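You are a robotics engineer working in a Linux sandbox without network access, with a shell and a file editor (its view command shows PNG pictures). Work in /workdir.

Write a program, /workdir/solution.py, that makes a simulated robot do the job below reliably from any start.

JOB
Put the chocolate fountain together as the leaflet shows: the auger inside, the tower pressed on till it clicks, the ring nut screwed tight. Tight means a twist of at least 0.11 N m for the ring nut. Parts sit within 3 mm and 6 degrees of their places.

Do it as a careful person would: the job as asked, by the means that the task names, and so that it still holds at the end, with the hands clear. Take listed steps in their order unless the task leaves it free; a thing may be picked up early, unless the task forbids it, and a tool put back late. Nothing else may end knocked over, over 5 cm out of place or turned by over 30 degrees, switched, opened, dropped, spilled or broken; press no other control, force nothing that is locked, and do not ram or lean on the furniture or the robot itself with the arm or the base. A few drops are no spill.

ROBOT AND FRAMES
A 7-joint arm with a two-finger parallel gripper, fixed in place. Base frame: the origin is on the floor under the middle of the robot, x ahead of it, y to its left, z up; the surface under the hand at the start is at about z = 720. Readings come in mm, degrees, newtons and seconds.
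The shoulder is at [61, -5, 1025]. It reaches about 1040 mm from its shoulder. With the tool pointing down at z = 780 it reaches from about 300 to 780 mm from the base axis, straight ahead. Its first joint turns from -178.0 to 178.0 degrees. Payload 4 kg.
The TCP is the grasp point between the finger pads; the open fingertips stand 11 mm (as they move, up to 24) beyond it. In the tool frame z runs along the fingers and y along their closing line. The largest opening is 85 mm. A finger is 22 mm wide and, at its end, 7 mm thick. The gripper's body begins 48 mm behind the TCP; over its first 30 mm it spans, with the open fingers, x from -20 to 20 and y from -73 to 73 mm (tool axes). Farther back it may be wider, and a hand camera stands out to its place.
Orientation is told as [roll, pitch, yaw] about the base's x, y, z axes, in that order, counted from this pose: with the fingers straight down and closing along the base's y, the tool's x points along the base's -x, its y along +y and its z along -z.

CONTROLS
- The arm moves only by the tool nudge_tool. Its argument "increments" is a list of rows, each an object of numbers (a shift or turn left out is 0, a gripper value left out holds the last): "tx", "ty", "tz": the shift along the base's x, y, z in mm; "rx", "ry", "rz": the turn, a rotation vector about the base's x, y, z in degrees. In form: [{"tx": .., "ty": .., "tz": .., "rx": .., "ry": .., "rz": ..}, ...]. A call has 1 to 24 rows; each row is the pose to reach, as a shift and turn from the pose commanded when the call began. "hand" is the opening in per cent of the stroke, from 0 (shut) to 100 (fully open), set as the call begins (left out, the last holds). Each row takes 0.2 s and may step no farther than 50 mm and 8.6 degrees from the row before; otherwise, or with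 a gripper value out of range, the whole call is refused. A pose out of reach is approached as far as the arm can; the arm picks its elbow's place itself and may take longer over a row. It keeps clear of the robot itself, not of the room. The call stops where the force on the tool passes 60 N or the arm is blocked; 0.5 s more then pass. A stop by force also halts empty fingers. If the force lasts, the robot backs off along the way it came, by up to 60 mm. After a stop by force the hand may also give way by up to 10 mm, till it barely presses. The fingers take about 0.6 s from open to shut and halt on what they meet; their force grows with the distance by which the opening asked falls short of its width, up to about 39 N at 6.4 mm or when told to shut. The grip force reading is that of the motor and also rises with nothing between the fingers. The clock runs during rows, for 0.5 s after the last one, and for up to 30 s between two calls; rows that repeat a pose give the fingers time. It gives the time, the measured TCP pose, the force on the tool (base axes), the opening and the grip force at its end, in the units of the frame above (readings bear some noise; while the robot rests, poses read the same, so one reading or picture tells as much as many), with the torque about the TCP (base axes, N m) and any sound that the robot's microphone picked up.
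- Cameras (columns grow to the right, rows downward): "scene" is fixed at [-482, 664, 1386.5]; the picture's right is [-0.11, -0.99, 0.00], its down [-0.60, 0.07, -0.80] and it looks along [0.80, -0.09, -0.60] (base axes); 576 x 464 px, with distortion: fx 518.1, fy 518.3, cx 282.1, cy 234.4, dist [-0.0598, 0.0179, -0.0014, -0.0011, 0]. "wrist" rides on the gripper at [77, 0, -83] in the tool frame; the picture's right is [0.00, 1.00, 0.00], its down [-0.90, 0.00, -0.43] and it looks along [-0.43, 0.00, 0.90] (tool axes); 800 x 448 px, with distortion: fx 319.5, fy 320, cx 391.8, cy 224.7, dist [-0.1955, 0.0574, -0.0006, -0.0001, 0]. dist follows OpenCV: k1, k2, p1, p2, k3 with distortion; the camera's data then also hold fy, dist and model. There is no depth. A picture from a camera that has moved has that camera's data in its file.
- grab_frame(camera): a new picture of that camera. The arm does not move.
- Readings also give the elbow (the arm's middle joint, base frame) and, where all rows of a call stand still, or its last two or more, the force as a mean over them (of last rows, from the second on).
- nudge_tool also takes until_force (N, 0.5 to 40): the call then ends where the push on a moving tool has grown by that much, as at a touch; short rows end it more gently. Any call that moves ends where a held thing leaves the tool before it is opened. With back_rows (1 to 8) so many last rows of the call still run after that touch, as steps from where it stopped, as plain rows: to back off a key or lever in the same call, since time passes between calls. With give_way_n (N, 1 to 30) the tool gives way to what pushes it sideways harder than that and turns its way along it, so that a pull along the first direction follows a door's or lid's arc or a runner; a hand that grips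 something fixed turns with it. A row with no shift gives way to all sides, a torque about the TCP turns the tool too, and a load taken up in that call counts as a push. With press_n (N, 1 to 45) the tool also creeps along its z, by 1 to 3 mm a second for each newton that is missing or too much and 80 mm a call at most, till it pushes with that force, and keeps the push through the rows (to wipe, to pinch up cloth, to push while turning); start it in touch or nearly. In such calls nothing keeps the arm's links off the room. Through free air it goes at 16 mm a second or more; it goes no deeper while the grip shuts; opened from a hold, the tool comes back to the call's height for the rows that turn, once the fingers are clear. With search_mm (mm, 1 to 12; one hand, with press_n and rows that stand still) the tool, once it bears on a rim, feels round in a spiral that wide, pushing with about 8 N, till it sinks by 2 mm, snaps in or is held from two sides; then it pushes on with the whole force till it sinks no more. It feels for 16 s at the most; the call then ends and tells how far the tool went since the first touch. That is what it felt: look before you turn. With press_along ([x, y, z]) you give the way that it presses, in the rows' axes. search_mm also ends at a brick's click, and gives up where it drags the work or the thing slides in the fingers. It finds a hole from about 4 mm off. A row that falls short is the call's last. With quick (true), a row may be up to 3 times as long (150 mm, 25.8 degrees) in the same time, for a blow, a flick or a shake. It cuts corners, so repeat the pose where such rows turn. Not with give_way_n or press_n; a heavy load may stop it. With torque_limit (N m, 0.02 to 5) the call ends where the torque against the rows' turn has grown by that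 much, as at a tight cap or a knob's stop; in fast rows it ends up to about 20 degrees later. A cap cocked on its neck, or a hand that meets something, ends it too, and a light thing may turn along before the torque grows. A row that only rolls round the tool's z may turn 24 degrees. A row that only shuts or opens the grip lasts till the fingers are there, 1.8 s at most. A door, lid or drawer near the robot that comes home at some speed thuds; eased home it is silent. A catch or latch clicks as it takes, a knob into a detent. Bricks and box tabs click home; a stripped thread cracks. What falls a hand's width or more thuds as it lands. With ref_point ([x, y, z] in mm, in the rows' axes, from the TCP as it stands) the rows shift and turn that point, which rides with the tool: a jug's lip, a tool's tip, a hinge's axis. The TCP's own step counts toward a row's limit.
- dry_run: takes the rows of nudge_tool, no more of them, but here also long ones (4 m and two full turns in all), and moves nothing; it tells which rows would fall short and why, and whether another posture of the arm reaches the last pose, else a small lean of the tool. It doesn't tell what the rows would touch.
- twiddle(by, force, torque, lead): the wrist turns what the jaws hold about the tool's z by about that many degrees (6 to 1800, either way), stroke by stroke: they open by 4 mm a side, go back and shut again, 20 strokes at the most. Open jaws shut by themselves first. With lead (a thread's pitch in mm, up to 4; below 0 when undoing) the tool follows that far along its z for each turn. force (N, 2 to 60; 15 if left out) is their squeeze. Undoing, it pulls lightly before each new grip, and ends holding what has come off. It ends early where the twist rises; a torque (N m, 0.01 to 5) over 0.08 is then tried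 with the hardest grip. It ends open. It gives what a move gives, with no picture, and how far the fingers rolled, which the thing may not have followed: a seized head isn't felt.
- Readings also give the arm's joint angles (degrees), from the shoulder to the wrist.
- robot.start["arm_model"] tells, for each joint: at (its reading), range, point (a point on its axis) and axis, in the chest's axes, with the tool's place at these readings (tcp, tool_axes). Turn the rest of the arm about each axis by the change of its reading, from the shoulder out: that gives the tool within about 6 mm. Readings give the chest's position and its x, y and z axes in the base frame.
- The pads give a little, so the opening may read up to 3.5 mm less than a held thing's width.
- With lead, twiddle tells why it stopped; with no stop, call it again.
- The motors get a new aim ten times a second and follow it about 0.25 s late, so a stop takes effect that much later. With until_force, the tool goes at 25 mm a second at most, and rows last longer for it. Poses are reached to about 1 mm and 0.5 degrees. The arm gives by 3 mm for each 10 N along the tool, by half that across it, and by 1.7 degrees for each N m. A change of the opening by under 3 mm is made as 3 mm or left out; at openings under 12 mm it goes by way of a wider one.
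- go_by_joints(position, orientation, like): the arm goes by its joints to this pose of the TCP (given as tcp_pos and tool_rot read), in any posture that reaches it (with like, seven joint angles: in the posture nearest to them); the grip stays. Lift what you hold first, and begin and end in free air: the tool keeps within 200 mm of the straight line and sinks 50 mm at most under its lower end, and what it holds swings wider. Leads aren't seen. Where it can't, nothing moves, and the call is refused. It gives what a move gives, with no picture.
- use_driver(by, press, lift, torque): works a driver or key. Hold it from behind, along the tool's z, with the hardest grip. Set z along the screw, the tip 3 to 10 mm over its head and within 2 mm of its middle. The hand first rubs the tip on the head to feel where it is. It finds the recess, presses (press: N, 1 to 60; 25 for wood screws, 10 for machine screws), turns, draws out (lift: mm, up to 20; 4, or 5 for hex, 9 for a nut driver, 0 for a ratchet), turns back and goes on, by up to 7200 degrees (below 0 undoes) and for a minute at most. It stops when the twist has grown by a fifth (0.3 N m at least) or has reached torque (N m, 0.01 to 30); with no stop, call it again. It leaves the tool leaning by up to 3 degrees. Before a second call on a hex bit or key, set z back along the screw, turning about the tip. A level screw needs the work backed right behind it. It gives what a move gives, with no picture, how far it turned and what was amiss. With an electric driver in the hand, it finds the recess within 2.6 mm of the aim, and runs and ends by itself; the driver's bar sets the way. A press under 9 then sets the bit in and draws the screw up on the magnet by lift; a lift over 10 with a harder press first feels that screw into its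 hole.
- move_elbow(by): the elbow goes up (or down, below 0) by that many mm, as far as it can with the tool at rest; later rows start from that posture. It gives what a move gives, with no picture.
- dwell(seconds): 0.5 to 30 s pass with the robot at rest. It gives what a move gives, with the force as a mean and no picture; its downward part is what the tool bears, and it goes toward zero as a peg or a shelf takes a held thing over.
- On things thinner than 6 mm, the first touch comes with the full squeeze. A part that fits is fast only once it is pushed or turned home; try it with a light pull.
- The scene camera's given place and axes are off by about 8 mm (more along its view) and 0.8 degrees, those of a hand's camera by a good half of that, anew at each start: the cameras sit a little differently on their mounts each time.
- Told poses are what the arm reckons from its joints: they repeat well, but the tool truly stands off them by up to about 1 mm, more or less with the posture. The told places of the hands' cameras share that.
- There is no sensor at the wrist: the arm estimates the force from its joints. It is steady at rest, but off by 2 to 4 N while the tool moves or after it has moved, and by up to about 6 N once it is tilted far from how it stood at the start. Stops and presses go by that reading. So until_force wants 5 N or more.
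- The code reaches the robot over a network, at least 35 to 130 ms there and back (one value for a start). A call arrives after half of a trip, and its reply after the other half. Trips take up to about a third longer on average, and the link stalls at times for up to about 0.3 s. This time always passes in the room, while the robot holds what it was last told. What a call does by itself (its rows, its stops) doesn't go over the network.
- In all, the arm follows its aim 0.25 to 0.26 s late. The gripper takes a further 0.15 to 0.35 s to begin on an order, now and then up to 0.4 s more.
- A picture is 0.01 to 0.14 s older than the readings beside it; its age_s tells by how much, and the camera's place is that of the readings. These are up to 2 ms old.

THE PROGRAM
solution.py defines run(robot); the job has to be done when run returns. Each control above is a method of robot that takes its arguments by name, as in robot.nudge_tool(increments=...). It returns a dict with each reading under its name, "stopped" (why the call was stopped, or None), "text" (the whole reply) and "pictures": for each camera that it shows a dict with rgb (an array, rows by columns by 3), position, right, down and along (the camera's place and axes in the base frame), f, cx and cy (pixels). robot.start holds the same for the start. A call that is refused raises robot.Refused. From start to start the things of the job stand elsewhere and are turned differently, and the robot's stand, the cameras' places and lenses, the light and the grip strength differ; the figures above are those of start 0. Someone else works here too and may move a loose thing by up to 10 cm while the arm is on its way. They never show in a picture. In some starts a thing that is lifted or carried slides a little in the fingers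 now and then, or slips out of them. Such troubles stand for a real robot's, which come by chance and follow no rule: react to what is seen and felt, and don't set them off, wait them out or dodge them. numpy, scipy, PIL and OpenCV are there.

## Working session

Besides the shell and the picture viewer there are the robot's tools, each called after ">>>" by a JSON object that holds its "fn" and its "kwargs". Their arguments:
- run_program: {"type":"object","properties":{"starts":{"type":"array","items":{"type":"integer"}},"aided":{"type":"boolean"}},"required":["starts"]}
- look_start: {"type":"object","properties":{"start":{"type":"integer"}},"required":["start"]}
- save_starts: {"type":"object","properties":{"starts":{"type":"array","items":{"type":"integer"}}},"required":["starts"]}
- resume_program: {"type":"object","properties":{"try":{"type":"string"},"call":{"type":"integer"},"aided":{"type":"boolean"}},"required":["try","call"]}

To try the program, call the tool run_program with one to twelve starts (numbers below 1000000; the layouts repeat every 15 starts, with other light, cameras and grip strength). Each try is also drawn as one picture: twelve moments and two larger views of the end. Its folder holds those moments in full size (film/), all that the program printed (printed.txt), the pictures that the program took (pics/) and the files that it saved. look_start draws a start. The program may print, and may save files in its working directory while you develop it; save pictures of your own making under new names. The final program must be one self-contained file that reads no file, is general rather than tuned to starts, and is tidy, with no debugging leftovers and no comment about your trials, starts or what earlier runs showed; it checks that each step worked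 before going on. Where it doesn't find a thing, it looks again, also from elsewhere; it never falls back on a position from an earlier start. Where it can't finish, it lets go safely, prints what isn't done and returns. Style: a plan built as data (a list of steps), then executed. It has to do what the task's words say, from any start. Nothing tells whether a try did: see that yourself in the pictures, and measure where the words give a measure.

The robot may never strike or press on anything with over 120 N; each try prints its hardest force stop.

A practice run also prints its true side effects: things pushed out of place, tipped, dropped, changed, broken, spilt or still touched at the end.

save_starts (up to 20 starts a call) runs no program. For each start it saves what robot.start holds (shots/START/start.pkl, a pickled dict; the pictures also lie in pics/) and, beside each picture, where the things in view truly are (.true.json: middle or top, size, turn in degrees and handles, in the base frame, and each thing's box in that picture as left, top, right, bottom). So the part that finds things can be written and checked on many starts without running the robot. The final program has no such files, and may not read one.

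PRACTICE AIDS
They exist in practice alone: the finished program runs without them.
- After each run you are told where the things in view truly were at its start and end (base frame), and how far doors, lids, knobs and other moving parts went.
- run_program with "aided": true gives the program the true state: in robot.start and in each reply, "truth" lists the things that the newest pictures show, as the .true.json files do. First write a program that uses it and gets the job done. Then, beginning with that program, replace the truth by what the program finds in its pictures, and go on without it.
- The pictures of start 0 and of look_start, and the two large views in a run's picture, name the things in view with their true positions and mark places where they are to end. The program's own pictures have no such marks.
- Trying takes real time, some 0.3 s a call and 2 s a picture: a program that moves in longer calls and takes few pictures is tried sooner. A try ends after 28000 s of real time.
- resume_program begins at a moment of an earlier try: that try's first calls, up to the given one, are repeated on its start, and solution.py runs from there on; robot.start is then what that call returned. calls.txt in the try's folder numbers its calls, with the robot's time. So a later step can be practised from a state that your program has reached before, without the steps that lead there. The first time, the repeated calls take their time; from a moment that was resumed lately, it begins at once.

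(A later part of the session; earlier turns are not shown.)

```bash
cd /workdir; ls; ls runs; wc -l dev/src/*; cat runs/014_start15/log.txt | head -150
```

```text
__pycache__
dev
pics
runs
shots
solution.py
start0
002_start1
003_start5
004_start1
005_start1
006_start1
007_start1
008_start1
009_start1
010_start1
011_start1
012_start15
012_start16
012_start17
012_start18
012_start19
012_start20
012_start21
012_start22
013_start23
013_start24
013_start25
013_start26
013_start27
013_start28
013_start29
014_start15
  108 dev/src/a_base.py
  166 dev/src/b_shapes.py
  182 dev/src/c_vision.py
  151 dev/src/d_hand.py
   65 dev/src/e_arm.py
  152 dev/src/f_find.py
  107 dev/src/g_grips.py
  497 dev/src/h_job.py
 1428 total
[30 90s] TAKE bowl cost 24 lean 25 open 30 [96. 68.  0. 48. 28. 57. 10.]
[34 97s]   close look [-0.1  0.3  0.3] 0.2deg
[42 108s]   grip [-4.2  1.3  0.7] 1.2deg sup 0.74 drift [-0. -0. -0.] at [-142.4  142.2   34.6] tilt 1.7
[42 108s]   gap 5.3
[46 114s]   grip [0.1 0.3 0.2] 0.1deg sup 0.73 drift [-0.4  0.3 -0.4] at [-0.1  0.8 91.4] tilt 0.1
[53 121s]   lower [-0.1 -0.3 92.1] -> [ 0.2 -0.4 65.4] F [-0.8  1.8  1. ]
[55 122s]   grip [ 0.4 -0.1  0.1] 0.1deg sup 0.71 drift [-0.5  0.1 -1.3] at [ 0.1  0.1 64.7] tilt 0.2
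[56 125s]   lower [ 0.1  0.1 64.7] -> [-0.6  0.5 52.1] F [-1.7  0.5  5.2]
[60 130s]   SEAT bowl ('[-0.3  0.3  0.5] 0.1deg', '0.79') drift [-0.2  0.  -0.3]
[63 134s] TAKE auger cost 4 lean 12 open 37 [54. 52.  0. 61. -1. 54.  7.]
[67 141s]   close look [ 0.7  0.9 -0. ] 0.7deg
[75 152s]   grip [ 2.   0.2 -5.7] 0.5deg sup 0.74 drift [-0.  0. -0.] at [138.4 -73.9  39.3] tilt 0.8
[75 152s]   gap 20.5
[80 159s]   grip [-0.4 -0.3 -0.2] 0.3deg sup 0.65 drift [ 0.1 -0.4 -0.6] at [-0.5 -0.3 99.6] tilt 0.5
[87 166s]   lower [ 0.   0.4 99.8] -> [-0.2 -0.2 78.2] F [-1.2  0.5  2.7]
[89 167s]   grip [-0.   0.   0.3] 0.0deg sup 0.67 drift [-0.  -0.4 -0.6] at [-0.1  0.3 78.7] tilt 0.1
[95 175s] nudge_tool heard None | stopped in row 10: the force on the tool changed by as much as was asked; the commanded po [321.3, 631.5, 912.6] [-1.7, -0.3, 2.3] 20.5 
[95 175s]   lower [ 0.9 -0.  77.9] -> [ 0.3 -0.  65.2] F [-1.7 -0.3  2.3]
[98 177s]   grip [0.3 0.1 0.2] 0.1deg sup 0.68 drift [-0.2 -0.5 -0.5] at [-0.5  0.5 78.8] tilt 0.1
[102 183s] nudge_tool heard None | stopped in row 10: the force on the tool changed by as much as was asked; the commanded po [322.4, 632.1, 912.5] [-2.3, 1.7, 4.4] 20.5 
[102 183s]   lower [ 0.2  0.1 77.9] -> [ 0.3  1.1 65.1] F [-2.3  1.7  4.4]
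[105 185s]   grip [-0.8 -0.6 -0.7] 0.7deg sup 0.68 drift [-0.  -0.5 -0.5] at [ 1.3 -1.3 79.6] tilt 0.7
[111 195s] nudge_tool heard None | stopped in row 10: the force on the tool changed by as much as was asked; the commanded po [321.0, 632.7, 912.8] [-1.4, 0.5, 4.4] 20.5 
[111 195s]   lower [ 0.  -0.7 77.7] -> [ 0.3 -0.2 65.9] F [-1.4  0.5  4.4]
[114 197s]   grip [-0.4  0.3  0.1] 0.3deg sup 0.70 drift [-0.2 -0.5 -0.5] at [-0.1  0.3 78.3] tilt 0.5
[116 202s] nudge_tool heard None | stopped in row 11: the force on the tool changed by as much as was asked; the commanded po [319.6, 631.5, 912.7] [-0.8, 0.6, 2.4] 20.5 
[116 202s]   lower [ 0.2  0.2 78.6] -> [ 1.4  0.6 65.8] F [-0.8  0.6  2.4]
[119 204s]   grip [-0.1  0.6 -0.2] 0.4deg sup 0.69 drift [-0.  -0.6 -0.6] at [-1.1  0.3 78.8] tilt 0.5
[125 212s]   lower [-0.3 -0.2 77.9] -> [ 0.4  0.6 65.7] F [-2.1 -0.8 10.4]
[129 217s]   SEAT auger ('[0.7 0.6 6.6] 0.4deg', '0.72') drift [-0.1 -0.4 -0.4]
[129 217s] >>> stand the auger on the shaft: the auger does not sit right
[134 225s] TAKE auger cost 4 lean 12 open 37 [67. 49.  0. 55. -2. 64.  9.]
[138 232s]   close look [ 0.2  0.8 -0. ] 0.2deg
[144 241s]   grip [ 0.1 -0.2 -0.4] 0.8deg sup 0.73 drift [-0.  0. -0.] at [  0.    1.3 101.7] tilt 0.8
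[144 241s]   gap 20.9
[147 244s]   grip [ 0.2  0.6 -0.1] 0.0deg sup 0.69 drift [ 0.1 -0.3 -0.6] at [ 1.1 -0.8 99.3] tilt 0.1
[150 248s]   lower [  0.3  -0.4 100.3] -> [ 0.8  0.7 78.8] F [ 0.7 -0.5  5. ]
[152 249s]   grip [-0.6 -0.8 -0.6] 0.3deg sup 0.69 drift [ 0.1 -0.3 -0.7] at [-0.   0.6 79.1] tilt 0.3
[156 255s] nudge_tool heard None | stopped in row 10: the force on the tool changed by as much as was asked; the commanded po [321.2, 631.2, 918.4] [-1.7, -1.0, 2.9] 20.9 
[156 255s]   lower [-0.3 -0.2 77.9] -> [ 0.2 -0.1 67. ] F [-1.7 -1.   2.9]
[159 257s]   grip [1.6 0.7 0.7] 0.8deg sup 0.71 drift [-0.1 -0.4 -0.7] at [ 0.9  0.3 78.6] tilt 0.6
[165 265s] nudge_tool heard None | stopped in row 10: the force on the tool changed by as much as was asked; the commanded po [322.6, 632.3, 918.3] [-1.3, 3.1, 2.2] 20.9 
[165 265s]   lower [-0.2 -0.4 77.9] -> [ 0.6  1.4 66.5] F [-1.3  3.1  2.2]
[168 267s]   grip [ 0.3 -0.4 -0.3] 0.1deg sup 0.71 drift [-0.  -0.4 -0.6] at [ 1.1  0.5 78.9] tilt 0.2
[173 274s] nudge_tool heard None | stopped in row 10: the force on the tool changed by as much as was asked; the commanded po [320.7, 632.9, 918.4] [-0.2, 0.0, 3.5] 20.9 
[173 274s]   lower [-0.1  0.3 78.3] -> [-0.8  0.8 67. ] F [-0.2  0.   3.5]
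[176 276s]   grip [1.  1.4 0.3] 0.9deg sup 0.70 drift [ 0.  -0.6 -0.6] at [ 0.3  1.1 78.9] tilt 0.5
[182 283s] nudge_tool heard None | stopped in row 10: the force on the tool changed by as much as was asked; the commanded po [319.2, 632.0, 918.6] [-0.3, -1.0, 4.4] 20.9 
[182 283s]   lower [-0.3  0.7 77.6] -> [-0.4  0.6 67. ] F [-0.3 -1.   4.4]
[185 285s]   grip [0.9 2.  0.5] 1.0deg sup 0.66 drift [-0.  -0.5 -0.6] at [ 0.2  0.6 78.7] tilt 0.8
[188 290s] nudge_tool heard None | stopped in row 10: the force on the tool changed by as much as was asked; the commanded po [321.4, 629.6, 918.6] [-1.0, 0.1, 4.5] 20.9 
[188 290s]   lower [-0.2 -0.2 77.9] -> [ 0.5  0.3 66.7] F [-1.   0.1  4.5]
[191 292s]   grip [ 2.8 -0.9  0.8] 2.0deg sup 0.62 drift [-0.1 -0.7 -0.5] at [ 0.3  0.6 78.5] tilt 1.8
[198 301s]   grip [-1.  -0.2 -0.3] 0.6deg sup 0.64 drift [-0.1 -0.4 -0.4] at [ 0.9  0.8 77.8] tilt 0.7
[203 310s] nudge_tool heard None | stopped in row 11: the force on the tool changed by as much as was asked; the commanded po [322.3, 633.8, 918.4] [-0.4, -0.3, 2.6] 20.9 
[203 310s]   lower [-0.5 -0.4 78.7] -> [ 0.1  1.  66.5] F [-0.4 -0.3  2.6]
[206 312s]   grip [-1.9 -0.3 -0.5] 1.2deg sup 0.69 drift [ 0.  -0.4 -0.6] at [ 0.5  0.3 78.3] tilt 1.0
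[212 320s] nudge_tool heard None | stopped in row 9: the force on the tool changed by as much as was asked; the commanded pos [318.2, 633.1, 918.5] [-0.3, -0.2, 3.5] 20.9 
[212 320s]   lower [-1.   0.3 77.6] -> [-0.7  1.6 66.5] F [-0.3 -0.2  3.5]
[215 322s]   grip [-0.7  3.7 -0.4] 1.9deg sup 0.69 drift [-0.1 -0.4 -0.6] at [-0.5  0.7 79.2] tilt 1.3
[222 328s]   grip [ 3.4 -0.3  0.5] 1.7deg sup 0.59 drift [ 0.  -0.7 -0.3] at [ 0.1  0.5 78.9] tilt 1.6
[228 336s] nudge_tool heard None | stopped in row 11: the force on the tool changed by as much as was asked; the commanded po [320.5, 629.7, 918.6] [-1.0, 1.7, 3.8] 20.9 
[228 336s]   lower [ 0.6  1.  78.8] -> [ 0.7  0.2 67. ] F [-1.   1.7  3.8]
[231 338s]   grip [3.5 0.  0.9] 2.1deg sup 0.65 drift [ 0.1 -0.8 -0.5] at [ 0.1  0.8 78.4] tilt 1.8
[237 347s] nudge_tool heard None | stopped in row 10: the force on the tool changed by as much as was asked; the commanded po [323.9, 630.3, 918.3] [-1.6, 1.5, 3.6] 20.5 
[237 347s]   lower [ 0.6  0.4 78.3] -> [ 0.8  0.8 66.2] F [-1.6  1.5  3.6]
[238 348s] >>> stand the auger on the shaft: the auger does not go down
[243 353s]   grip [ 1.5 -2.7  0.2] 1.8deg sup 0.59 drift [ 0.2 -0.3 -0.4] at [-1.   1.8 99.9] tilt 1.5
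[250 360s]   lower [  0.1   0.7 100.9] -> [-0.2  0.3 78.2] F [-1.5  2.1  2.7]
[252 361s]   grip [ 0.4  0.2 -0.1] 0.1deg sup 0.63 drift [ 0.1 -0.5 -0.5] at [-0.1  0.3 78.5] tilt 0.3
[253 364s] nudge_tool heard None | stopped in row 10: the force on the tool changed by as much as was asked; the commanded po [321.1, 632.4, 918.2] [-1.5, 0.6, 1.1] 20.5 
[253 364s]   lower [-0.1  0.3 78.5] -> [ 0.9  1.1 66.2] F [-1.5  0.6  1.1]
[256 367s]   grip [ 1.6 -0.5  0.2] 0.8deg sup 0.63 drift [ 0.4 -0.5 -0.6] at [ 0.1  0.8 78.2] tilt 0.5
[258 371s] nudge_tool heard None | stopped in row 10: the force on the tool changed by as much as was asked; the commanded po [322.7, 633.3, 918.1] [-0.8, 1.2, 2.6] 20.5 
[258 371s]   lower [-0.2  0.3 78. ] -> [ 0.6  1.6 65.9] F [-0.8  1.2  2.6]
[261 373s]   grip [-0.5 -0.6 -0.1] 0.3deg sup 0.67 drift [ 0.2 -0.5 -0.6] at [ 0.6  0.2 79.1] tilt 0.2
[263 378s] nudge_tool heard None | stopped in row 10: the force on the tool changed by as much as was asked; the commanded po [321.9, 633.6, 918.1] [-1.1, 1.3, 2.2] 20.5 
[263 378s]   lower [ 0.7 -0.1 78. ] -> [ 0.8  0.9 66. ] F [-1.1  1.3  2.2]
[266 380s]   grip [-0.3  0.4 -0.1] 0.2deg sup 0.61 drift [ 0.3 -0.5 -0.5] at [-0.1  0.6 78.8] tilt 0.5
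[270 386s] nudge_tool heard None | stopped in row 9: the force on the tool changed by as much as was asked; the commanded pos [319.3, 632.3, 918.2] [0.5, -2.0, 3.6] 20.5 
[270 386s]   lower [ 0.2 -0.2 78.5] -> [-0.7 -0.4 66.3] F [ 0.5 -2.   3.6]
[273 389s]   grip [2.6 1.5 0.1] 1.5deg sup 0.69 drift [ 0.5 -0.6 -0.7] at [-0.6  1.5 79.1] tilt 1.4
[276 394s] nudge_tool heard None | stopped in row 10: the force on the tool changed by as much as was asked; the commanded po [321.4, 630.8, 918.1] [1.0, 1.2, 1.8] 20.5 
[276 394s]   lower [-0.   0.5 78.2] -> [ 0.2 -0.9 66.1] F [1.  1.2 1.8]
[279 397s]   grip [ 3.  -0.7  0.7] 1.7deg sup 0.67 drift [ 0.3 -0.5 -0.6] at [ 0.2 -0.2 79.4] tilt 1.2
[282 399s]   grip [-0.5  0.1 -0.2] 0.3deg sup 0.66 drift [ 0.3 -0.4 -0.6] at [ 1.4  1.3 78.2] tilt 0.3
[283 403s] nudge_tool heard None | stopped in row 10: the force on the tool changed by as much as was asked; the commanded po [324.1, 635.2, 917.7] [-1.3, -0.6, 2.9] 20.5 
[283 403s]   lower [-0.3 -0.4 78.2] -> [ 1.3  1.7 65.4] F [-1.3 -0.6  2.9]
[286 405s]   grip [-2.1 -1.1 -0.5] 1.4deg sup 0.67 drift [ 0.5 -0.5 -0.6] at [ 0.6  0.8 79.2] tilt 1.3
[292 411s]   grip [-0.5  1.6 -0.5] 0.9deg sup 0.71 drift [ 0.4 -0.7 -0.5] at [-0.1  1.1 78.6] tilt 0.9
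[295 415s] nudge_tool heard None | stopped in row 10: the force on the tool changed by as much as was asked; the commanded po [320.3, 634.0, 917.9] [0.6, -1.5, 3.7] 20.5 
[295 415s]   lower [-0.3  0.3 78.7] -> [-0.   0.9 66.6] F [ 0.6 -1.5  3.7]
[298 418s]   grip [0.9 3.1 0.3] 1.6deg sup 0.66 drift [ 0.5 -0.9 -0.5] at [ 0.4  0.8 77.1] tilt 1.5
[304 424s] nudge_tool heard None | stopped in row 5: the force on the tool changed by as much as was asked; the commanded pos [320.5, 630.8, 931.5] [-0.3, 1.8, 3.1] 20.5 
[304 424s]   lower [ 0.4  0.6 79.7] -> [ 1.7  0.8 79.9] F [-0.3  1.8  3.1]
[307 426s]   grip [-1.7 -4.8 -0.4] 2.6deg sup 0.55 drift [ 0.4 -0.6 -0.6] at [-5.2 -1.8 79.9] tilt 2.2
[313 434s] nudge_tool heard None | stopped in row 11: the force on the tool changed by as much as was asked; the commanded po [322.8, 630.6, 917.5] [-1.1, 1.0, 3.6] 20.5 
[313 434s]   lower [-0.4  0.6 78.5] -> [ 0.   0.3 66.1] F [-1.1  1.   3.6]
[314 435s] >>> stand the auger on the shaft: the auger does not go down
[319 440s]   grip [ 2.  -1.9  0.3] 1.2deg sup 0.64 drift [ 0.7 -0.6 -0.5] at [-0.5  0.9 98.7] tilt 1.1
[325 446s]   lower [ -0.2   0.5 100. ] -> [ 0.4 -0.5 78.6] F [0.6 0.5 2.1]
[327 447s]   grip [-0.  -0.2 -0. ] 0.1deg sup 0.73 drift [ 0.6 -0.3 -0.6] at [ 0.1  0.  78.3] tilt 0.4
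[331 453s] nudge_tool heard None | stopped in row 10: the force on the tool changed by as much as was asked; the commanded po [320.6, 632.8, 917.3] [0.4, -0.1, 4.3] 20.5 
[331 453s]   lower [-0.3 -0.1 78.4] -> [ 0.4  0.3 65.7] F [ 0.4 -0.1  4.3]
[334 455s]   grip [1.7 0.3 0.5] 0.8deg sup 0.74 drift [ 0.6 -0.3 -0.6] at [ 1.1  0.7 78.7] tilt 0.9
[340 463s] nudge_tool heard None | stopped in row 10: the force on the tool changed by as much as was asked; the commanded po [321.3, 632.7, 917.4] [-0.9, 0.6, 3.3] 20.5 
[340 463s]   lower [-0.4 -0.  77.7] -> [-0.6  0.8 65.4] F [-0.9  0.6  3.3]
[343 465s]   grip [ 1.5 -0.2 -0.1] 0.9deg sup 0.73 drift [ 0.5 -0.6 -0.8] at [ 1.   0.3 78.3] tilt 0.8
[349 473s] nudge_tool heard None | stopped in row 10: the force on the tool changed by as much as was asked; the commanded po [320.9, 634.8, 917.2] [-1.8, 1.0, 3.3] 20.5 
[349 473s]   lower [ 0.4 -0.2 77.3] -> [ 0.3  0.8 65.2] F [-1.8  1.   3.3]
[352 475s]   grip [-0.5  0.9  0.1] 0.4deg sup 0.74 drift [ 0.5 -0.5 -0.4] at [ 0.3  0.5 78.3] tilt 0.4
[358 483s] nudge_tool heard None | stopped in row 10: the force on the tool changed by as much as was asked; the commanded po [319.7, 634.4, 917.2] [0.0, -0.8, 2.9] 20.5 
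[358 483s]   lower [-0.4 -0.4 77.9] -> [-0.   1.2 65.4] F [ 0.  -0.8  2.9]
[361 485s]   grip [1.3 2.2 0.2] 1.4deg sup 0.74 drift [ 0.4 -0.7 -0.5] at [ 0.2  0.4 78.7] tilt 0.9
[367 494s] nudge_tool heard None | stopped in row 11: the force on the tool changed by as much as was asked; the commanded po [321.9, 632.8, 917.1] [0.7, 0.5, 2.4] 20.5 
[367 494s]   lower [-0.4  1.  79.3] -> [ 0.8  1.2 65.1] F [0.7 0.5 2.4]
[370 496s]   grip [ 1.7 -0.8  0.1] 1.0deg sup 0.68 drift [ 0.5 -0.7 -0.7] at [-0.5  0.5 78.8] tilt 0.7
[376 504s]   lower [ 0.1 -1.  77.5] -> [ 0.6  1.6 64.7] F [-1.1 -0.8  7.4]
[380 509s]   SEAT auger ('[0.6 0.6 4. ] 0.7deg', '0.65') drift [ 0.4 -0.4 -0.4]
[380 509s] >>> stand the auger on the shaft: the auger does not sit right
[385 520s] TAKE auger cost 4 lean 11 open 37 [68. 50.  0. 55.  2. 64. -9.]
[389 527s]   close look [0.5 1.7 0.1] 1.4deg
[395 537s]   grip [-0.6  0.1 -4.3] 1.6deg sup 0.67 drift [-0.  0. -0.] at [  0.2   1.  102.9] tilt 0.9
[395 537s]   gap 20.5
[398 540s]   grip [ 0.1 -0.1  0.2] 0.2deg sup 0.67 drift [ 0.6 -0.6 -0.5] at [ 0.1  0.1 99.6] tilt 0.4
[401 544s]   lower [  0.3   0.1 100.6] -> [ 0.2  0.4 78.9] F [0.1 1.  3.4]
[403 545s]   grip [-0.5 -0.2  1.6] 0.3deg sup 0.74 drift [ 0.6 -0.4 -0.5] at [-0.1  0.5 76.9] tilt 0.5
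[407 551s] nudge_tool heard None | stopped in row 10: the force on the tool changed by as much as was asked; the commanded po [320.6, 630.2, 915.7] [-1.6, -1.8, 1.9] 20.5 
[407 551s]   lower [ 0.1 -0.  77.6] -> [ 1.2  2.1 66. ] F [-1.6 -1.8  1.9]
[410 553s]   grip [-0.3  0.6 -0.5] 0.3deg sup 0.73 drift [ 0.6 -0.6 -0.7] at [ 0.7 -0.2 78.8] tilt 0.3
[416 560s] nudge_tool heard None | stopped in row 10: the force on the tool changed by as much as was asked; the commanded po [321.0, 630.2, 915.5] [-2.0, 0.2, 3.1] 20.5 
[416 560s]   lower [ 0.1 -0.3 78.1] -> [ 0.   0.1 66. ] F [-2.   0.2  3.1]
[419 563s]   grip [ 1.  -0.6  0.1] 0.5deg sup 0.72 drift [ 0.6 -0.5 -0.7] at [ 1.   0.3 79.1] tilt 0.2
[421 567s] nudge_tool heard None | stopped in row 10: the force on the tool changed by as much as was asked; the commanded po [320.7, 631.6, 915.3] [-0.6, 1.6, 1.9] 20.5 
[421 567s]   lower [ 0.1 -0.2 78.4] -> [ 1.3  1.7 66. ] F [-0.6  1.6  1.9]
[424 570s]   grip [-2.1  0.5 -0.9] 1.2deg sup 0.75 drift [ 0.3 -0.5 -0.7] at [ 0.3  0.2 79.7] tilt 0.8
[430 577s] nudge_tool heard None | stopped in row 10: the force on the tool changed by as much as was asked; the commanded po [318.9, 630.1, 915.5] [1.8, 0.4, 5.1] 20.5 
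[430 577s]   lower [ 0.   0.3 78.3] -> [ 0.2  0.6 66.6] F [1.8 0.4 5.1]
[433 580s]   grip [ 1.1  1.3 -0.2] 0.9deg sup 0.72 drift [ 0.7 -0.5 -0.8] at [-0.1  0.9 78.9] tilt 0.6
[439 588s] nudge_tool heard None | stopped in row 10: the force on the tool changed by as much as was asked; the commanded po [320.4, 628.9, 915.4] [-1.8, 0.8, 4.2] 20.5 
[439 588s]   lower [-0.1 -0.9 78.2] -> [ 0.9  0.9 66.8] F [-1.8  0.8  4.2]
[442 591s]   grip [ 1.8 -0.7  1. ] 1.2deg sup 0.69 drift [ 0.5 -0.5 -0.5] at [-0.3  0.5 78.4] tilt 1.2
[445 595s] nudge_tool heard None | stopped in row 10: the force on the tool changed by as much as was asked; the commanded po [321.7, 631.7, 915.2] [-2.7, 1.8, 3.0] 20.5 
[445 595s]   lower [-0.6  0.1 78.7] -> [ 0.3  1.  66.2] F [-2.7  1.8  3. ]
[448 598s]   grip [-2.4 -0.4 -0.8] 1.4deg sup 0.76 drift [ 0.5 -0.6 -0.7] at [ 1.4 -0.2 79.4] tilt 1.2
[452 602s]   grip [-0.8  1.1 -0.3] 0.8deg sup 0.66 drift [ 0.7 -0.4 -0.5] at [-0.2  1.  78.1] tilt 0.9
[456 607s] nudge_tool heard None | stopped in row 10: the force on the tool changed by as much as was asked; the commanded po [318.5, 631.3, 915.7] [0.6, 1.1, 2.4] 20.5 
[456 607s]   lower [-0.1  0.2 78.2] -> [ 0.1  1.4 67.1] F [0.6 1.1 2.4]
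[459 610s]   grip [-0.4  2.9 -0.3] 1.3deg sup 0.68 drift [ 0.6 -0.6 -0.5] at [-1.2  1.4 80. ] tilt 1.0
[466 615s]   grip [4.4 0.9 1.4] 2.7deg sup 0.74 drift [ 0.7 -0.5 -0.5] at [-0.1  0.6 77.3] tilt 2.5
```

```bash
cd /workdir; cat dev/src/a_base.py dev/src/b_shapes.py dev/src/c_vision.py
```

```text
"""Assembles the chocolate fountain: bowl, auger, tower, three tiers, crown and ring nut.

Every part is a body of revolution. Its outline is fitted to the edges in the wrist camera's pictures,
on the table, in the fingers and on the fountain. Lengths are in mm, angles in degrees, forces in N.
"""
import re
from contextlib import suppress
from copy import copy
from dataclasses import dataclass, replace
from functools import lru_cache
from itertools import islice, product

import cv2
import numpy as np
from scipy.spatial import ConvexHull
from scipy.spatial.transform import Rotation


class Trouble(Exception):
    """A step did not go as planned."""


# ---------------------------------------------------------------- geometry

EX, EY, UP = np.eye(3)


def unit(v):
    return v / (np.linalg.norm(v, axis=-1, keepdims=True) + 1e-12)


def turn(vector):
    return Rotation.from_rotvec(np.asarray(vector, float), degrees=True).as_matrix()


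def turn_of(matrix):
    return Rotation.from_matrix(matrix).as_rotvec(degrees=True)


def spin(angle, axis=2):
    """The turn about one of the coordinate axes."""
    c, s = np.cos(np.radians(angle)), np.sin(np.radians(angle))
    i, j = (axis + 1) % 3, (axis + 2) % 3
    matrix = np.eye(3)
    matrix[i, i], matrix[i, j], matrix[j, i], matrix[j, j] = c, -s, s, c
    return matrix


def angle_between(a, b):
    return float(np.degrees(np.arccos(np.clip(unit(a) @ unit(b), -1, 1))))


def swing(a, b):
    """The shortest turn that takes direction a to direction b."""
    return turn(unit(np.cross(a, b)) * angle_between(a, b))


def bearing(v):
    return float(np.degrees(np.arctan2(v[1], v[0])))


def wrapped(angle):
    return (angle + 180) % 360 - 180


def grid(*axes):
    return np.stack(np.meshgrid(*axes, indexing="ij"), -1).reshape(-1, len(axes)).astype(float)


def steps_within(reach, step):
    return np.arange(-int(reach / step), int(reach / step) + 1) * float(step)


class Pose:
    """A rigid placement. A part's pose has its origin in the middle of its foot and z along its axis."""

    def __init__(self, p=(0, 0, 0), R=None):
        self.p = np.array(p, float)
        self.R = np.eye(3) if R is None else np.array(R, float)

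    def __matmul__(self, other):
        return Pose(self.p + self.R @ other.p, self.R @ other.R)

    @property
    def axis(self):
        return self.R[:, 2]

    @property
    def tilt(self):
        return angle_between(self.axis, UP)

    def inverse(self):
        return Pose(-self.p @ self.R, self.R.T)

    def outer(self, points):
        return points @ self.R.T + self.p

    def inner(self, points):
        return (points - self.p) @ self.R

    def at(self, height):
        return self.p + height * self.axis

    def shifted(self, by):
        return Pose(self.p + by, self.R)

    def turned(self, rotation, about):
        return Pose(about + rotation @ (self.p - about), rotation @ self.R)


# ---------------------------------------------------------------- the kit

TABLE_Z, BOARD_Z = 720.0, 726.0


class Round:
    """A body of revolution: its half section, the rims and walls that show as edges, and the ledges.

    A ledge is a rim that shows only from above.
    """

    CELL, BORDER = 0.5, 30

    def __init__(self, section, rims, walls=(), ledges=()):
        self.section = np.array(section, float)
        self.rims, self.walls, self.ledges = rims, walls, ledges
        self.radius, self.height = self.section.max(0)
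        self.middle = np.array([0, 0, self.height / 2])
        self.reach = float(np.hypot(self.radius, self.height / 2))
        size = np.array([self.height + 2 * self.BORDER, self.radius + self.BORDER]) / self.CELL
        solid = np.zeros(size.astype(int) + 1, np.uint8)
        corners = np.round((self.section + [0, self.BORDER]) / self.CELL * 16).astype(np.int32)
        cv2.fillPoly(solid, [corners], 1, shift=4)
        outside = cv2.distanceTransform(1 - solid, cv2.DIST_L2, 5)
        inside = cv2.distanceTransform(solid, cv2.DIST_L2, 5)
        self.field = (outside - np.maximum(inside - 1, 0)) * self.CELL
        self.skin = self._skin()

    def _skin(self):
        points = []
        for a, b in zip(self.section, np.roll(self.section, -1, 0)):
            count = int(np.linalg.norm(b - a) / 9) + 1
            for r, z in a + (b - a) * (np.arange(count) / count)[:, None]:
                points.append(r * self._around(int(r * 0.3) + 10) + z * UP)
        return np.vstack(points)

    @staticmethod
    def _around(count):
        angles = (np.arange(count) + 0.5) * 2 * np.pi / count
        return np.c_[np.cos(angles), np.sin(angles), np.zeros(count)]

    def distance(self, points):
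        """Signed distance from the surface, for points in the part's own frame."""
        r, z = np.hypot(points[..., 0], points[..., 1]), points[..., 2]
        near_r = np.minimum(r, self.radius + self.BORDER - 1)
        near_z = np.clip(z, -self.BORDER, self.height + self.BORDER - 1)
        rows, columns = (near_z + self.BORDER) / self.CELL + 0.5, near_r / self.CELL + 0.5
        return self.field[rows.astype(int), columns.astype(int)] + np.hypot(r - near_r, z - near_z)

    def edges(self, eye, spacing):
        """Points on the rims and on the walls' outlines as seen from eye, with their tangents."""
        points, tangents = [], []
        for r, z in self.rims + [(r, z) for r, z in self.ledges if eye[2] - z > 0.35 * np.hypot(eye[0], eye[1])]:
            around = self._around(int(np.clip(2 * np.pi * r / spacing, 14, 240 / spacing)))
            points.append(r * around + z * UP)
            tangents.append(np.cross(UP, around))
        for r0, z0, r1, z1 in self.walls:
            cosine = (r0 + (r1 - r0) * (eye[2] - z0) / (z1 - z0)) / (np.hypot(eye[0], eye[1]) + 1e-6)
            count = int(abs(z1 - z0) / spacing) + 1
            for side in (-1, 1) if abs(cosine) < 0.97 else ():
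                out = spin(bearing(eye) + side * np.degrees(np.arccos(cosine)))[:, 0]
                a, b = r0 * out + z0 * UP, r1 * out + z1 * UP
                points.append(a + (b - a) * ((np.arange(count) + 0.5) / count)[:, None])
                tangents.append(np.tile(unit(b - a), (count, 1)))
        return np.vstack(points), np.vstack(tangents)

    def hides(self, points, eye):
        """Which of the points this body hides from eye."""
        rays = unit(eye - points)
        nearest = ((self.middle - points) * rays).sum(1)
        crossing = np.linalg.norm(points + nearest[:, None] * rays - self.middle, axis=1) < self.reach
        hidden = np.zeros(len(points), bool)
        if crossing.any():
            depths = np.maximum(nearest[crossing, None] + steps_within(self.reach, 1.6), 1.0)
            along = points[crossing, None] + depths[..., None] * rays[crossing, None]
            hidden[crossing] = self.distance(along).min(1) < -0.3
        return hidden


class Block:
    """A convex body between two four-cornered faces, with the lines that show on it as edges."""

    def __init__(self, near, far, lines=(), spacing=5.0):
        self.corners = np.array([near, far], float).reshape(2, 2, 2, 3)
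        flat = self.corners.reshape(-1, 3)
        self.planes = np.unique(ConvexHull(flat).equations.round(5), axis=0)
        self.lines = np.array(lines, float)
        self.middle = flat.mean(0)
        self.reach = float(np.linalg.norm(flat - self.middle, axis=1).max())
        lengths = [np.linalg.norm(np.diff(self.corners, axis=k), axis=-1).max() for k in range(3)]
        shares = grid(*[np.linspace(0, 1, int(length / spacing) + 2) for length in lengths])
        shares = shares[(shares % 1 == 0).any(1)]
        self.skin = np.einsum("ni,nj,nk,ijkd->nd", *[np.c_[1 - share, share] for share in shares.T], self.corners)

    def distance(self, points):
        return (points @ self.planes[:, :3].T + self.planes[:, 3]).max(-1)

    def edges(self, eye, spacing):
        points, tangents = [], []
        for a, b in self.lines:
            count = int(np.linalg.norm(b - a) / (3 * spacing)) + 1
            points.append(a + (b - a) * ((np.arange(count) + 0.5) / count)[:, None])
            tangents.append(np.tile(unit(b - a), (count, 1)))
        return np.vstack(points), np.vstack(tangents)

    def hides(self, points, eye):
        here = points @ self.planes[:, :3].T + self.planes[:, 3] + 0.3
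        there = eye @ self.planes[:, :3].T + self.planes[:, 3] + 0.3
        crossing = here / np.where(here == there, -1e-9, here - there)
        enters = np.where(there < here, crossing, 0).max(1)
        leaves = np.where(there < here, 1, crossing).min(1)
        return np.maximum(enters, 0) < np.minimum(leaves, 1)


def face(x0, x1, y0, y1, z):
    return [(x0, y0, z), (x0, y1, z), (x1, y0, z), (x1, y1, z)]


def border(corners):
    return [(corners[i], corners[j]) for i, j in ((0, 1), (1, 3), (3, 2), (2, 0))]


def leaflet_shape():
    """A card that leans back on its stand. The origin is under the middle of its front edge."""
    def on_card(across, up):
        return up * np.sin(np.radians(30)), across, up * np.cos(np.radians(30))

    back, _, top = on_card(0, 305)
    card = [on_card(across, up) for up in (0, 305) for across in (-210, 210)]
    return Block(face(0, 193, -210, 210, 0), face(back, back + 3, -210, 210, top), border(card), 30)


def tier_shape(radius, bore):
    collar, bend = bore + 3.75, 0.75 * radius
    section = [(bore, 13), (bore + 2, 11), (bend - 2, 8), (radius - 3, 0), (radius, 0), (radius, 2), (bend, 11),
               (collar, 17), (collar, 27), (bore, 27)]
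    return Round(section, [(bore, 27), (collar, 27), (bend, 11), (radius, 2), (bore + 0.2, 13)])


BOARD_TOP = face(-150, 150, -320, 320, 0)
TOWER_STEPS = [(25.5, 0, 6), (23.3, 6, 52), (21.3, 52, 78), (19.3, 78, 104), (17.3, 104, 126), (15.2, 126, 146)]

SHAPES = {
    "base": Round([(0, 0), (72, 0), (72, 6), (62.5, 50), (60, 52), (20.3, 52), (20.3, 58.5), (18.8, 60), (3.5, 60),
                   (3.5, 74), (0, 74)], [(20.5, 58.5), (62.5, 50)], [(72, 6, 62.5, 50)]),
    "bowl": Round([(21.3, 0), (64, 0), (88, 26.5), (88, 38), (85, 38), (85, 28), (63.2, 3), (21.3, 3)],
                  [(88, 38), (84.8, 38), (84.8, 28.2), (63.2, 3), (21, 3)]),
    "auger": Round([(4, 0), (10.5, 0), (10.5, 122), (0, 122), (0, 15), (4, 15)],
                   [(6, 122), (10.5, 1)], [(10.5, 0, 10.5, 108)]),
    "tower": Round([(12, 8), (20.5, 6), (22, 0)] + [(r, z) for r, *ends in TOWER_STEPS for z in ends] + [(12, 146)],
                   [(25.5, 0), (15.2, 146), (12, 146)], [(r, z0, r, z1) for r, z0, z1 in TOWER_STEPS],
                   [(r, z) for r, _, z in TOWER_STEPS[:-1]]),
    "large tier": tier_shape(66, 21.75),
    "medium tier": tier_shape(53, 19.75),
    "small tier": tier_shape(41, 17.75),
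    "crown": Round([(16, 0), (27, 0), (28.5, 4), (28.5, 10), (25.5, 10), (24.5, 3), (16, 3)],
                   [(16, 3), (25.5, 10), (28.5, 10)]),
    "ring nut": Round([(16, 0), (20, 0), (20, 22), (16, 22)], [(20, 22), (16, 22), (20, 0), (16, 0)],
                      [(20, 0, 20, 22)]),
    "peg": Round([(0, 0), (10, 0), (10, 14), (0, 14)], [(10, 14)]),
    "pin": Round([(0, 0), (3, 0), (3, 12), (0, 12)], [(3, 12)]),
    "board": Block(face(-150, 150, -320, 320, -6), BOARD_TOP, border(BOARD_TOP), 100),
    "leaflet": leaflet_shape(),
}


# ---------------------------------------------------------------- pictures

def sample(image, pixels):
    """The image's values at these pixels; zero outside of it."""
    flat = pixels.reshape(-1, 2).astype(np.float32)
    padded = np.pad(flat, ((0, 1024 - len(flat) % 1024), (0, 0))).reshape(-1, 1024, 2)
    values = cv2.remap(image, padded, None, cv2.INTER_LINEAR)
    return values.reshape((-1,) + image.shape[2:])[:len(flat)].reshape(pixels.shape[:-1] + image.shape[2:])


def doubled(normals):
    """A direction without its sign, as the vector of twice its angle."""
    return np.stack([normals[..., 0] ** 2 - normals[..., 1] ** 2, 2 * normals[..., 0] * normals[..., 1]], -1)


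class View:
    """A picture, its camera, and the colours and edges in it. Covers are the parts of the hand in view."""

    def __init__(self, picture, mount=Pose(), covers=()):
        axes = np.array([picture["right"], picture["down"], picture["along"]]).T
        self.told = Pose(picture["position"], Rotation.from_matrix(axes).as_matrix())
        self.covers = list(covers)
        self.place(mount, np.zeros(3))
        self.focal, self.centre = (float(picture["f"]), float(picture["fy"])), (float(picture["cx"]), float(picture["cy"]))
        self.distortion = [float(value) for value in picture["dist"]]
        self.size = np.array(picture["rgb"].shape[1::-1])
        red, green, blue = np.moveaxis(np.log(picture["rgb"].astype(np.float32) + 20), 2, 0)
        light = 0.35 * red + 0.5 * green + 0.15 * blue
        self.pinkness = cv2.GaussianBlur(red + blue - 2 * green, None, 1.0)
        self.green = cv2.GaussianBlur(green - red, None, 2.0) > 0.25
        self.edges = self._edges(np.dstack([light, 2.5 * (red - green), 0.8 * (green - blue)]))
        strength = np.linalg.norm(self.edges, axis=2, keepdims=True)
        self.faint = float(max(3.5 * np.percentile(strength, 35), 0.025))
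        self.outline = cv2.resize(self.edges * strength / (strength ** 2 + self.faint ** 2), tuple(self.size),
                                  interpolation=cv2.INTER_AREA)

    def place(self, mount, drift):
        """Corrects the camera's told pose by how it sits on its mount, and by the arm's error at this posture."""
        self.mount, self.drift, self.camera = mount, drift, (self.told @ mount).shifted(drift)

    @staticmethod
    def _edges(channels):
        """At twice the resolution: each edge's doubled normal, as long as the edge is strong."""
        large = cv2.GaussianBlur(cv2.resize(channels, None, fx=2, fy=2, interpolation=cv2.INTER_CUBIC), None, 1.0)
        large[..., 1:] = cv2.GaussianBlur(large[..., 1:], None, 1.2)
        slopes = np.stack([cv2.Scharr(large, -1, *order, scale=1 / 16) for order in ((1, 0), (0, 1))], -1)
        tensor = doubled(slopes).sum(2)
        return tensor / np.sqrt(np.linalg.norm(tensor, axis=2, keepdims=True) + 1e-9)

    def project(self, points, shifts=None):
        """The pixels of these points; with shifts, one set of them for each shift."""
        local = np.moveaxis(self.camera.inner(points), -1, 0)
        if shifts is not None:
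            local = np.float32(local)[:, None] + np.float32(shifts @ self.camera.R).T[..., None]
        x, y = local[:2] / np.maximum(local[2], 1.0)
        k1, k2, p1, p2, k3 = self.distortion
        rr = np.minimum(x * x + y * y, 3.5)
        scale = 1 + rr * (k1 + rr * (k2 + rr * k3)) + 2 * (p1 * y + p2 * x)
        return np.stack([self.centre[0] + self.focal[0] * (x * scale + p2 * rr),
                         self.centre[1] + self.focal[1] * (y * scale + p1 * rr)], -1)

    def wiped(self, bodies):
        """A copy of the view for a rough search: its outline is softer, and blank where no part can be.

        That is on the hand, on these bodies and on anything green.
        """
        blank = self.green.astype(np.uint8)
        for shape, pose in bodies + self.covers:
            points = pose.outer(shape.skin)
            points = points[self.camera.inner(points)[:, 2] > 10]
            if len(points):
                cv2.fillConvexPoly(blank, cv2.convexHull(self.project(points).round().astype(np.int32)), 1)
        view, kept = copy(self), cv2.dilate(blank, np.ones((7, 7))) == 0
        view.covers, view.outline = [], cv2.GaussianBlur(self.outline * kept[..., None], None, 0.9)
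        return view

    def sees(self, points, bodies=()):
        """Which of the points are in the picture, and hidden neither by the hand nor by the bodies."""
        pixels = self.project(points)
        seen = (pixels > 3).all(1) & (pixels < self.size - 4).all(1) & (self.camera.inner(points)[:, 2] > 20)
        for shape, pose in list(bodies) + self.covers:
            if seen.any():
                seen[seen] = ~shape.hides(pose.inner(points[seen]), pose.inner(self.camera.p))
        return seen

    def trace(self, shape, pose, bodies, pixels_apart):
        """The visible points of a body's edges, their normals in the picture, and their share of its outline."""
        eye = pose.inner(self.camera.p)
        spacing = max(pixels_apart * np.linalg.norm(eye - shape.middle) / self.focal[0], 1.0)
        points, tangents = shape.edges(eye, spacing)
        facing = ~shape.hides(points, eye)
        points, tangents = pose.outer(points[facing]), tangents[facing] @ pose.R.T
        seen = self.sees(points, bodies)
        points, tangents = points[seen], tangents[seen]
        along = unit(self.project(points + 0.1 * tangents) - self.project(points))
        return points, np.c_[along[:, 1], -along[:, 0]], seen.sum() / max(len(seen), 1)

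    def snap(self, pixels, normals, reach):
        """How far along its normal the likeliest edge lies from each pixel, and how clear that edge is."""
        offsets = steps_within(1.5 * reach + 0.5, 0.25)
        lines = pixels[:, None] + offsets[:, None] * normals[:, None]
        edges = sample(self.edges, 2 * lines + 0.5)
        length = np.linalg.norm(edges, axis=2) + 1e-9
        profile = length * np.maximum((edges * doubled(normals)[:, None]).sum(2) / length, 0) ** 3
        before, here, after = profile[:, :-2], profile[:, 1:-1], profile[:, 2:]
        clarity = np.where((here > before) & (here >= after), here ** 2 / (here ** 2 + self.faint ** 2), 0)
        best = np.arange(len(pixels)), (clarity * here ** 0.3 * np.exp(-0.5 * (offsets[1:-1] / reach) ** 2)).argmax(1)
        vertex = (after - before)[best] / (2 * (2 * here - before - after)[best] + 1e-9)
        return offsets[1:-1][best[1]] + 0.25 * np.clip(vertex, -1, 1), clarity[best]


def bodies_of(world, without=()):
    return [(SHAPES[name], pose) for name, pose in world.items() if name not in without]


def scan(name, pose, shifts, views, world):
    """How well the pictures' edges follow the body's outline at each of these shifts from the pose."""
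    total, weight = np.zeros(len(shifts)), 0.3
    for view in views:
        points, normals, share = view.trace(SHAPES[name], pose, bodies_of(world, [name]), 5)
        if share > 0.2:
            found = sample(view.outline, view.project(points, shifts)).reshape(len(shifts), -1)
            total += share * found @ np.float32(doubled(normals)).ravel() / len(points)
            weight += share
    return total / weight


def support(name, pose, views, world):
    """The share of the body's visible outline that lies on edges, and how much of the outline is in view."""
    total = weight = 0.0
    for view in views:
        points, normals, share = view.trace(SHAPES[name], pose, bodies_of(world, [name]), 3)
        if share > 0.1:
            offsets, clarity = view.snap(view.project(points), normals, 1.0)
            total += share * np.mean(clarity * np.exp(-0.5 * (offsets / 0.8) ** 2))
            weight += share
    return total / max(weight, 1e-6), weight


def fit(world, slacks, views, reach=2.5, axes=np.eye(3), drift=0.0, remount=False):
    """Moves the bodies named in slacks onto the pictures' edges, and returns the world with their new poses.

    A slack tells how far a body may be off: three shifts along the axes, then three turns about them.
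    With drift, each camera may be off by about so much too; with remount, so may their common mount.
    """
    world, names = dict(world), list(slacks)
    first_view, first_mount = 6 * len(names), 6 * len(names) + 3 * len(views)
    slack = np.r_[np.ravel([slacks[name] for name in names]), [drift] * 3 * len(views),
                  remount * np.repeat([5, 0.7], 3)] + 1e-4
    moved = np.r_[np.zeros(first_view), np.ravel([view.drift for view in views]) * (drift > 0), np.zeros(6)]
    for width in np.geomspace(reach, 0.8, 5):
        rows, misses, weights = [np.zeros((0, len(slack)))], [[]], [[]]
        for (i, name), (k, view) in product(enumerate(names), enumerate(views)):
            pose, camera = world[name], view.camera
            points, normals, share = view.trace(SHAPES[name], pose, bodies_of(world, [name]), 3)
            if share < 0.05:
                continue
            pixels = view.project(points)
            offsets, clarity = view.snap(pixels, normals, width)
            slope = np.einsum("dpc,pc->pd", view.project(points + 0.1 * np.eye(3)[:, None]) - pixels, normals) / 0.1
            row = np.zeros((len(points), len(slack)))
            row[:, 6 * i:6 * i + 3] = slope @ axes
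            row[:, 6 * i + 3:6 * i + 6] = np.radians(np.cross(points - pose.outer(SHAPES[name].middle), slope)) @ axes
            row[:, first_view + 3 * k:first_view + 3 * k + 3] = -slope
            row[:, first_mount:] = -np.c_[slope @ camera.R, np.radians(np.cross(points - camera.p, slope)) @ camera.R]
            rows.append(row)
            misses.append(offsets)
            weights.append(clarity)
        rows, misses, weights = np.vstack(rows), np.concatenate(misses), np.concatenate(weights)
        step = np.zeros(len(slack))
        for scale in np.array([1, 0.7, 0.5, 0.5]) * width:
            weighted = rows.T * (weights / (1 + ((rows @ step - misses) / scale) ** 2) ** 2)
            step = np.linalg.solve(weighted @ rows + np.diag(slack ** -2), weighted @ misses - moved * slack ** -2)
        moved += step
        for name, change in zip(names, step[:first_view].reshape(-1, 6)):
            middle = world[name].outer(SHAPES[name].middle)
            world[name] = world[name].turned(turn(axes @ change[3:]), middle).shifted(axes @ change[:3])
        for view, change in zip(views, step[first_view:first_mount].reshape(-1, 3)):
            view.place(view.mount @ Pose(step[-6:-3], turn(step[-3:])), view.drift + change)
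    return world
```

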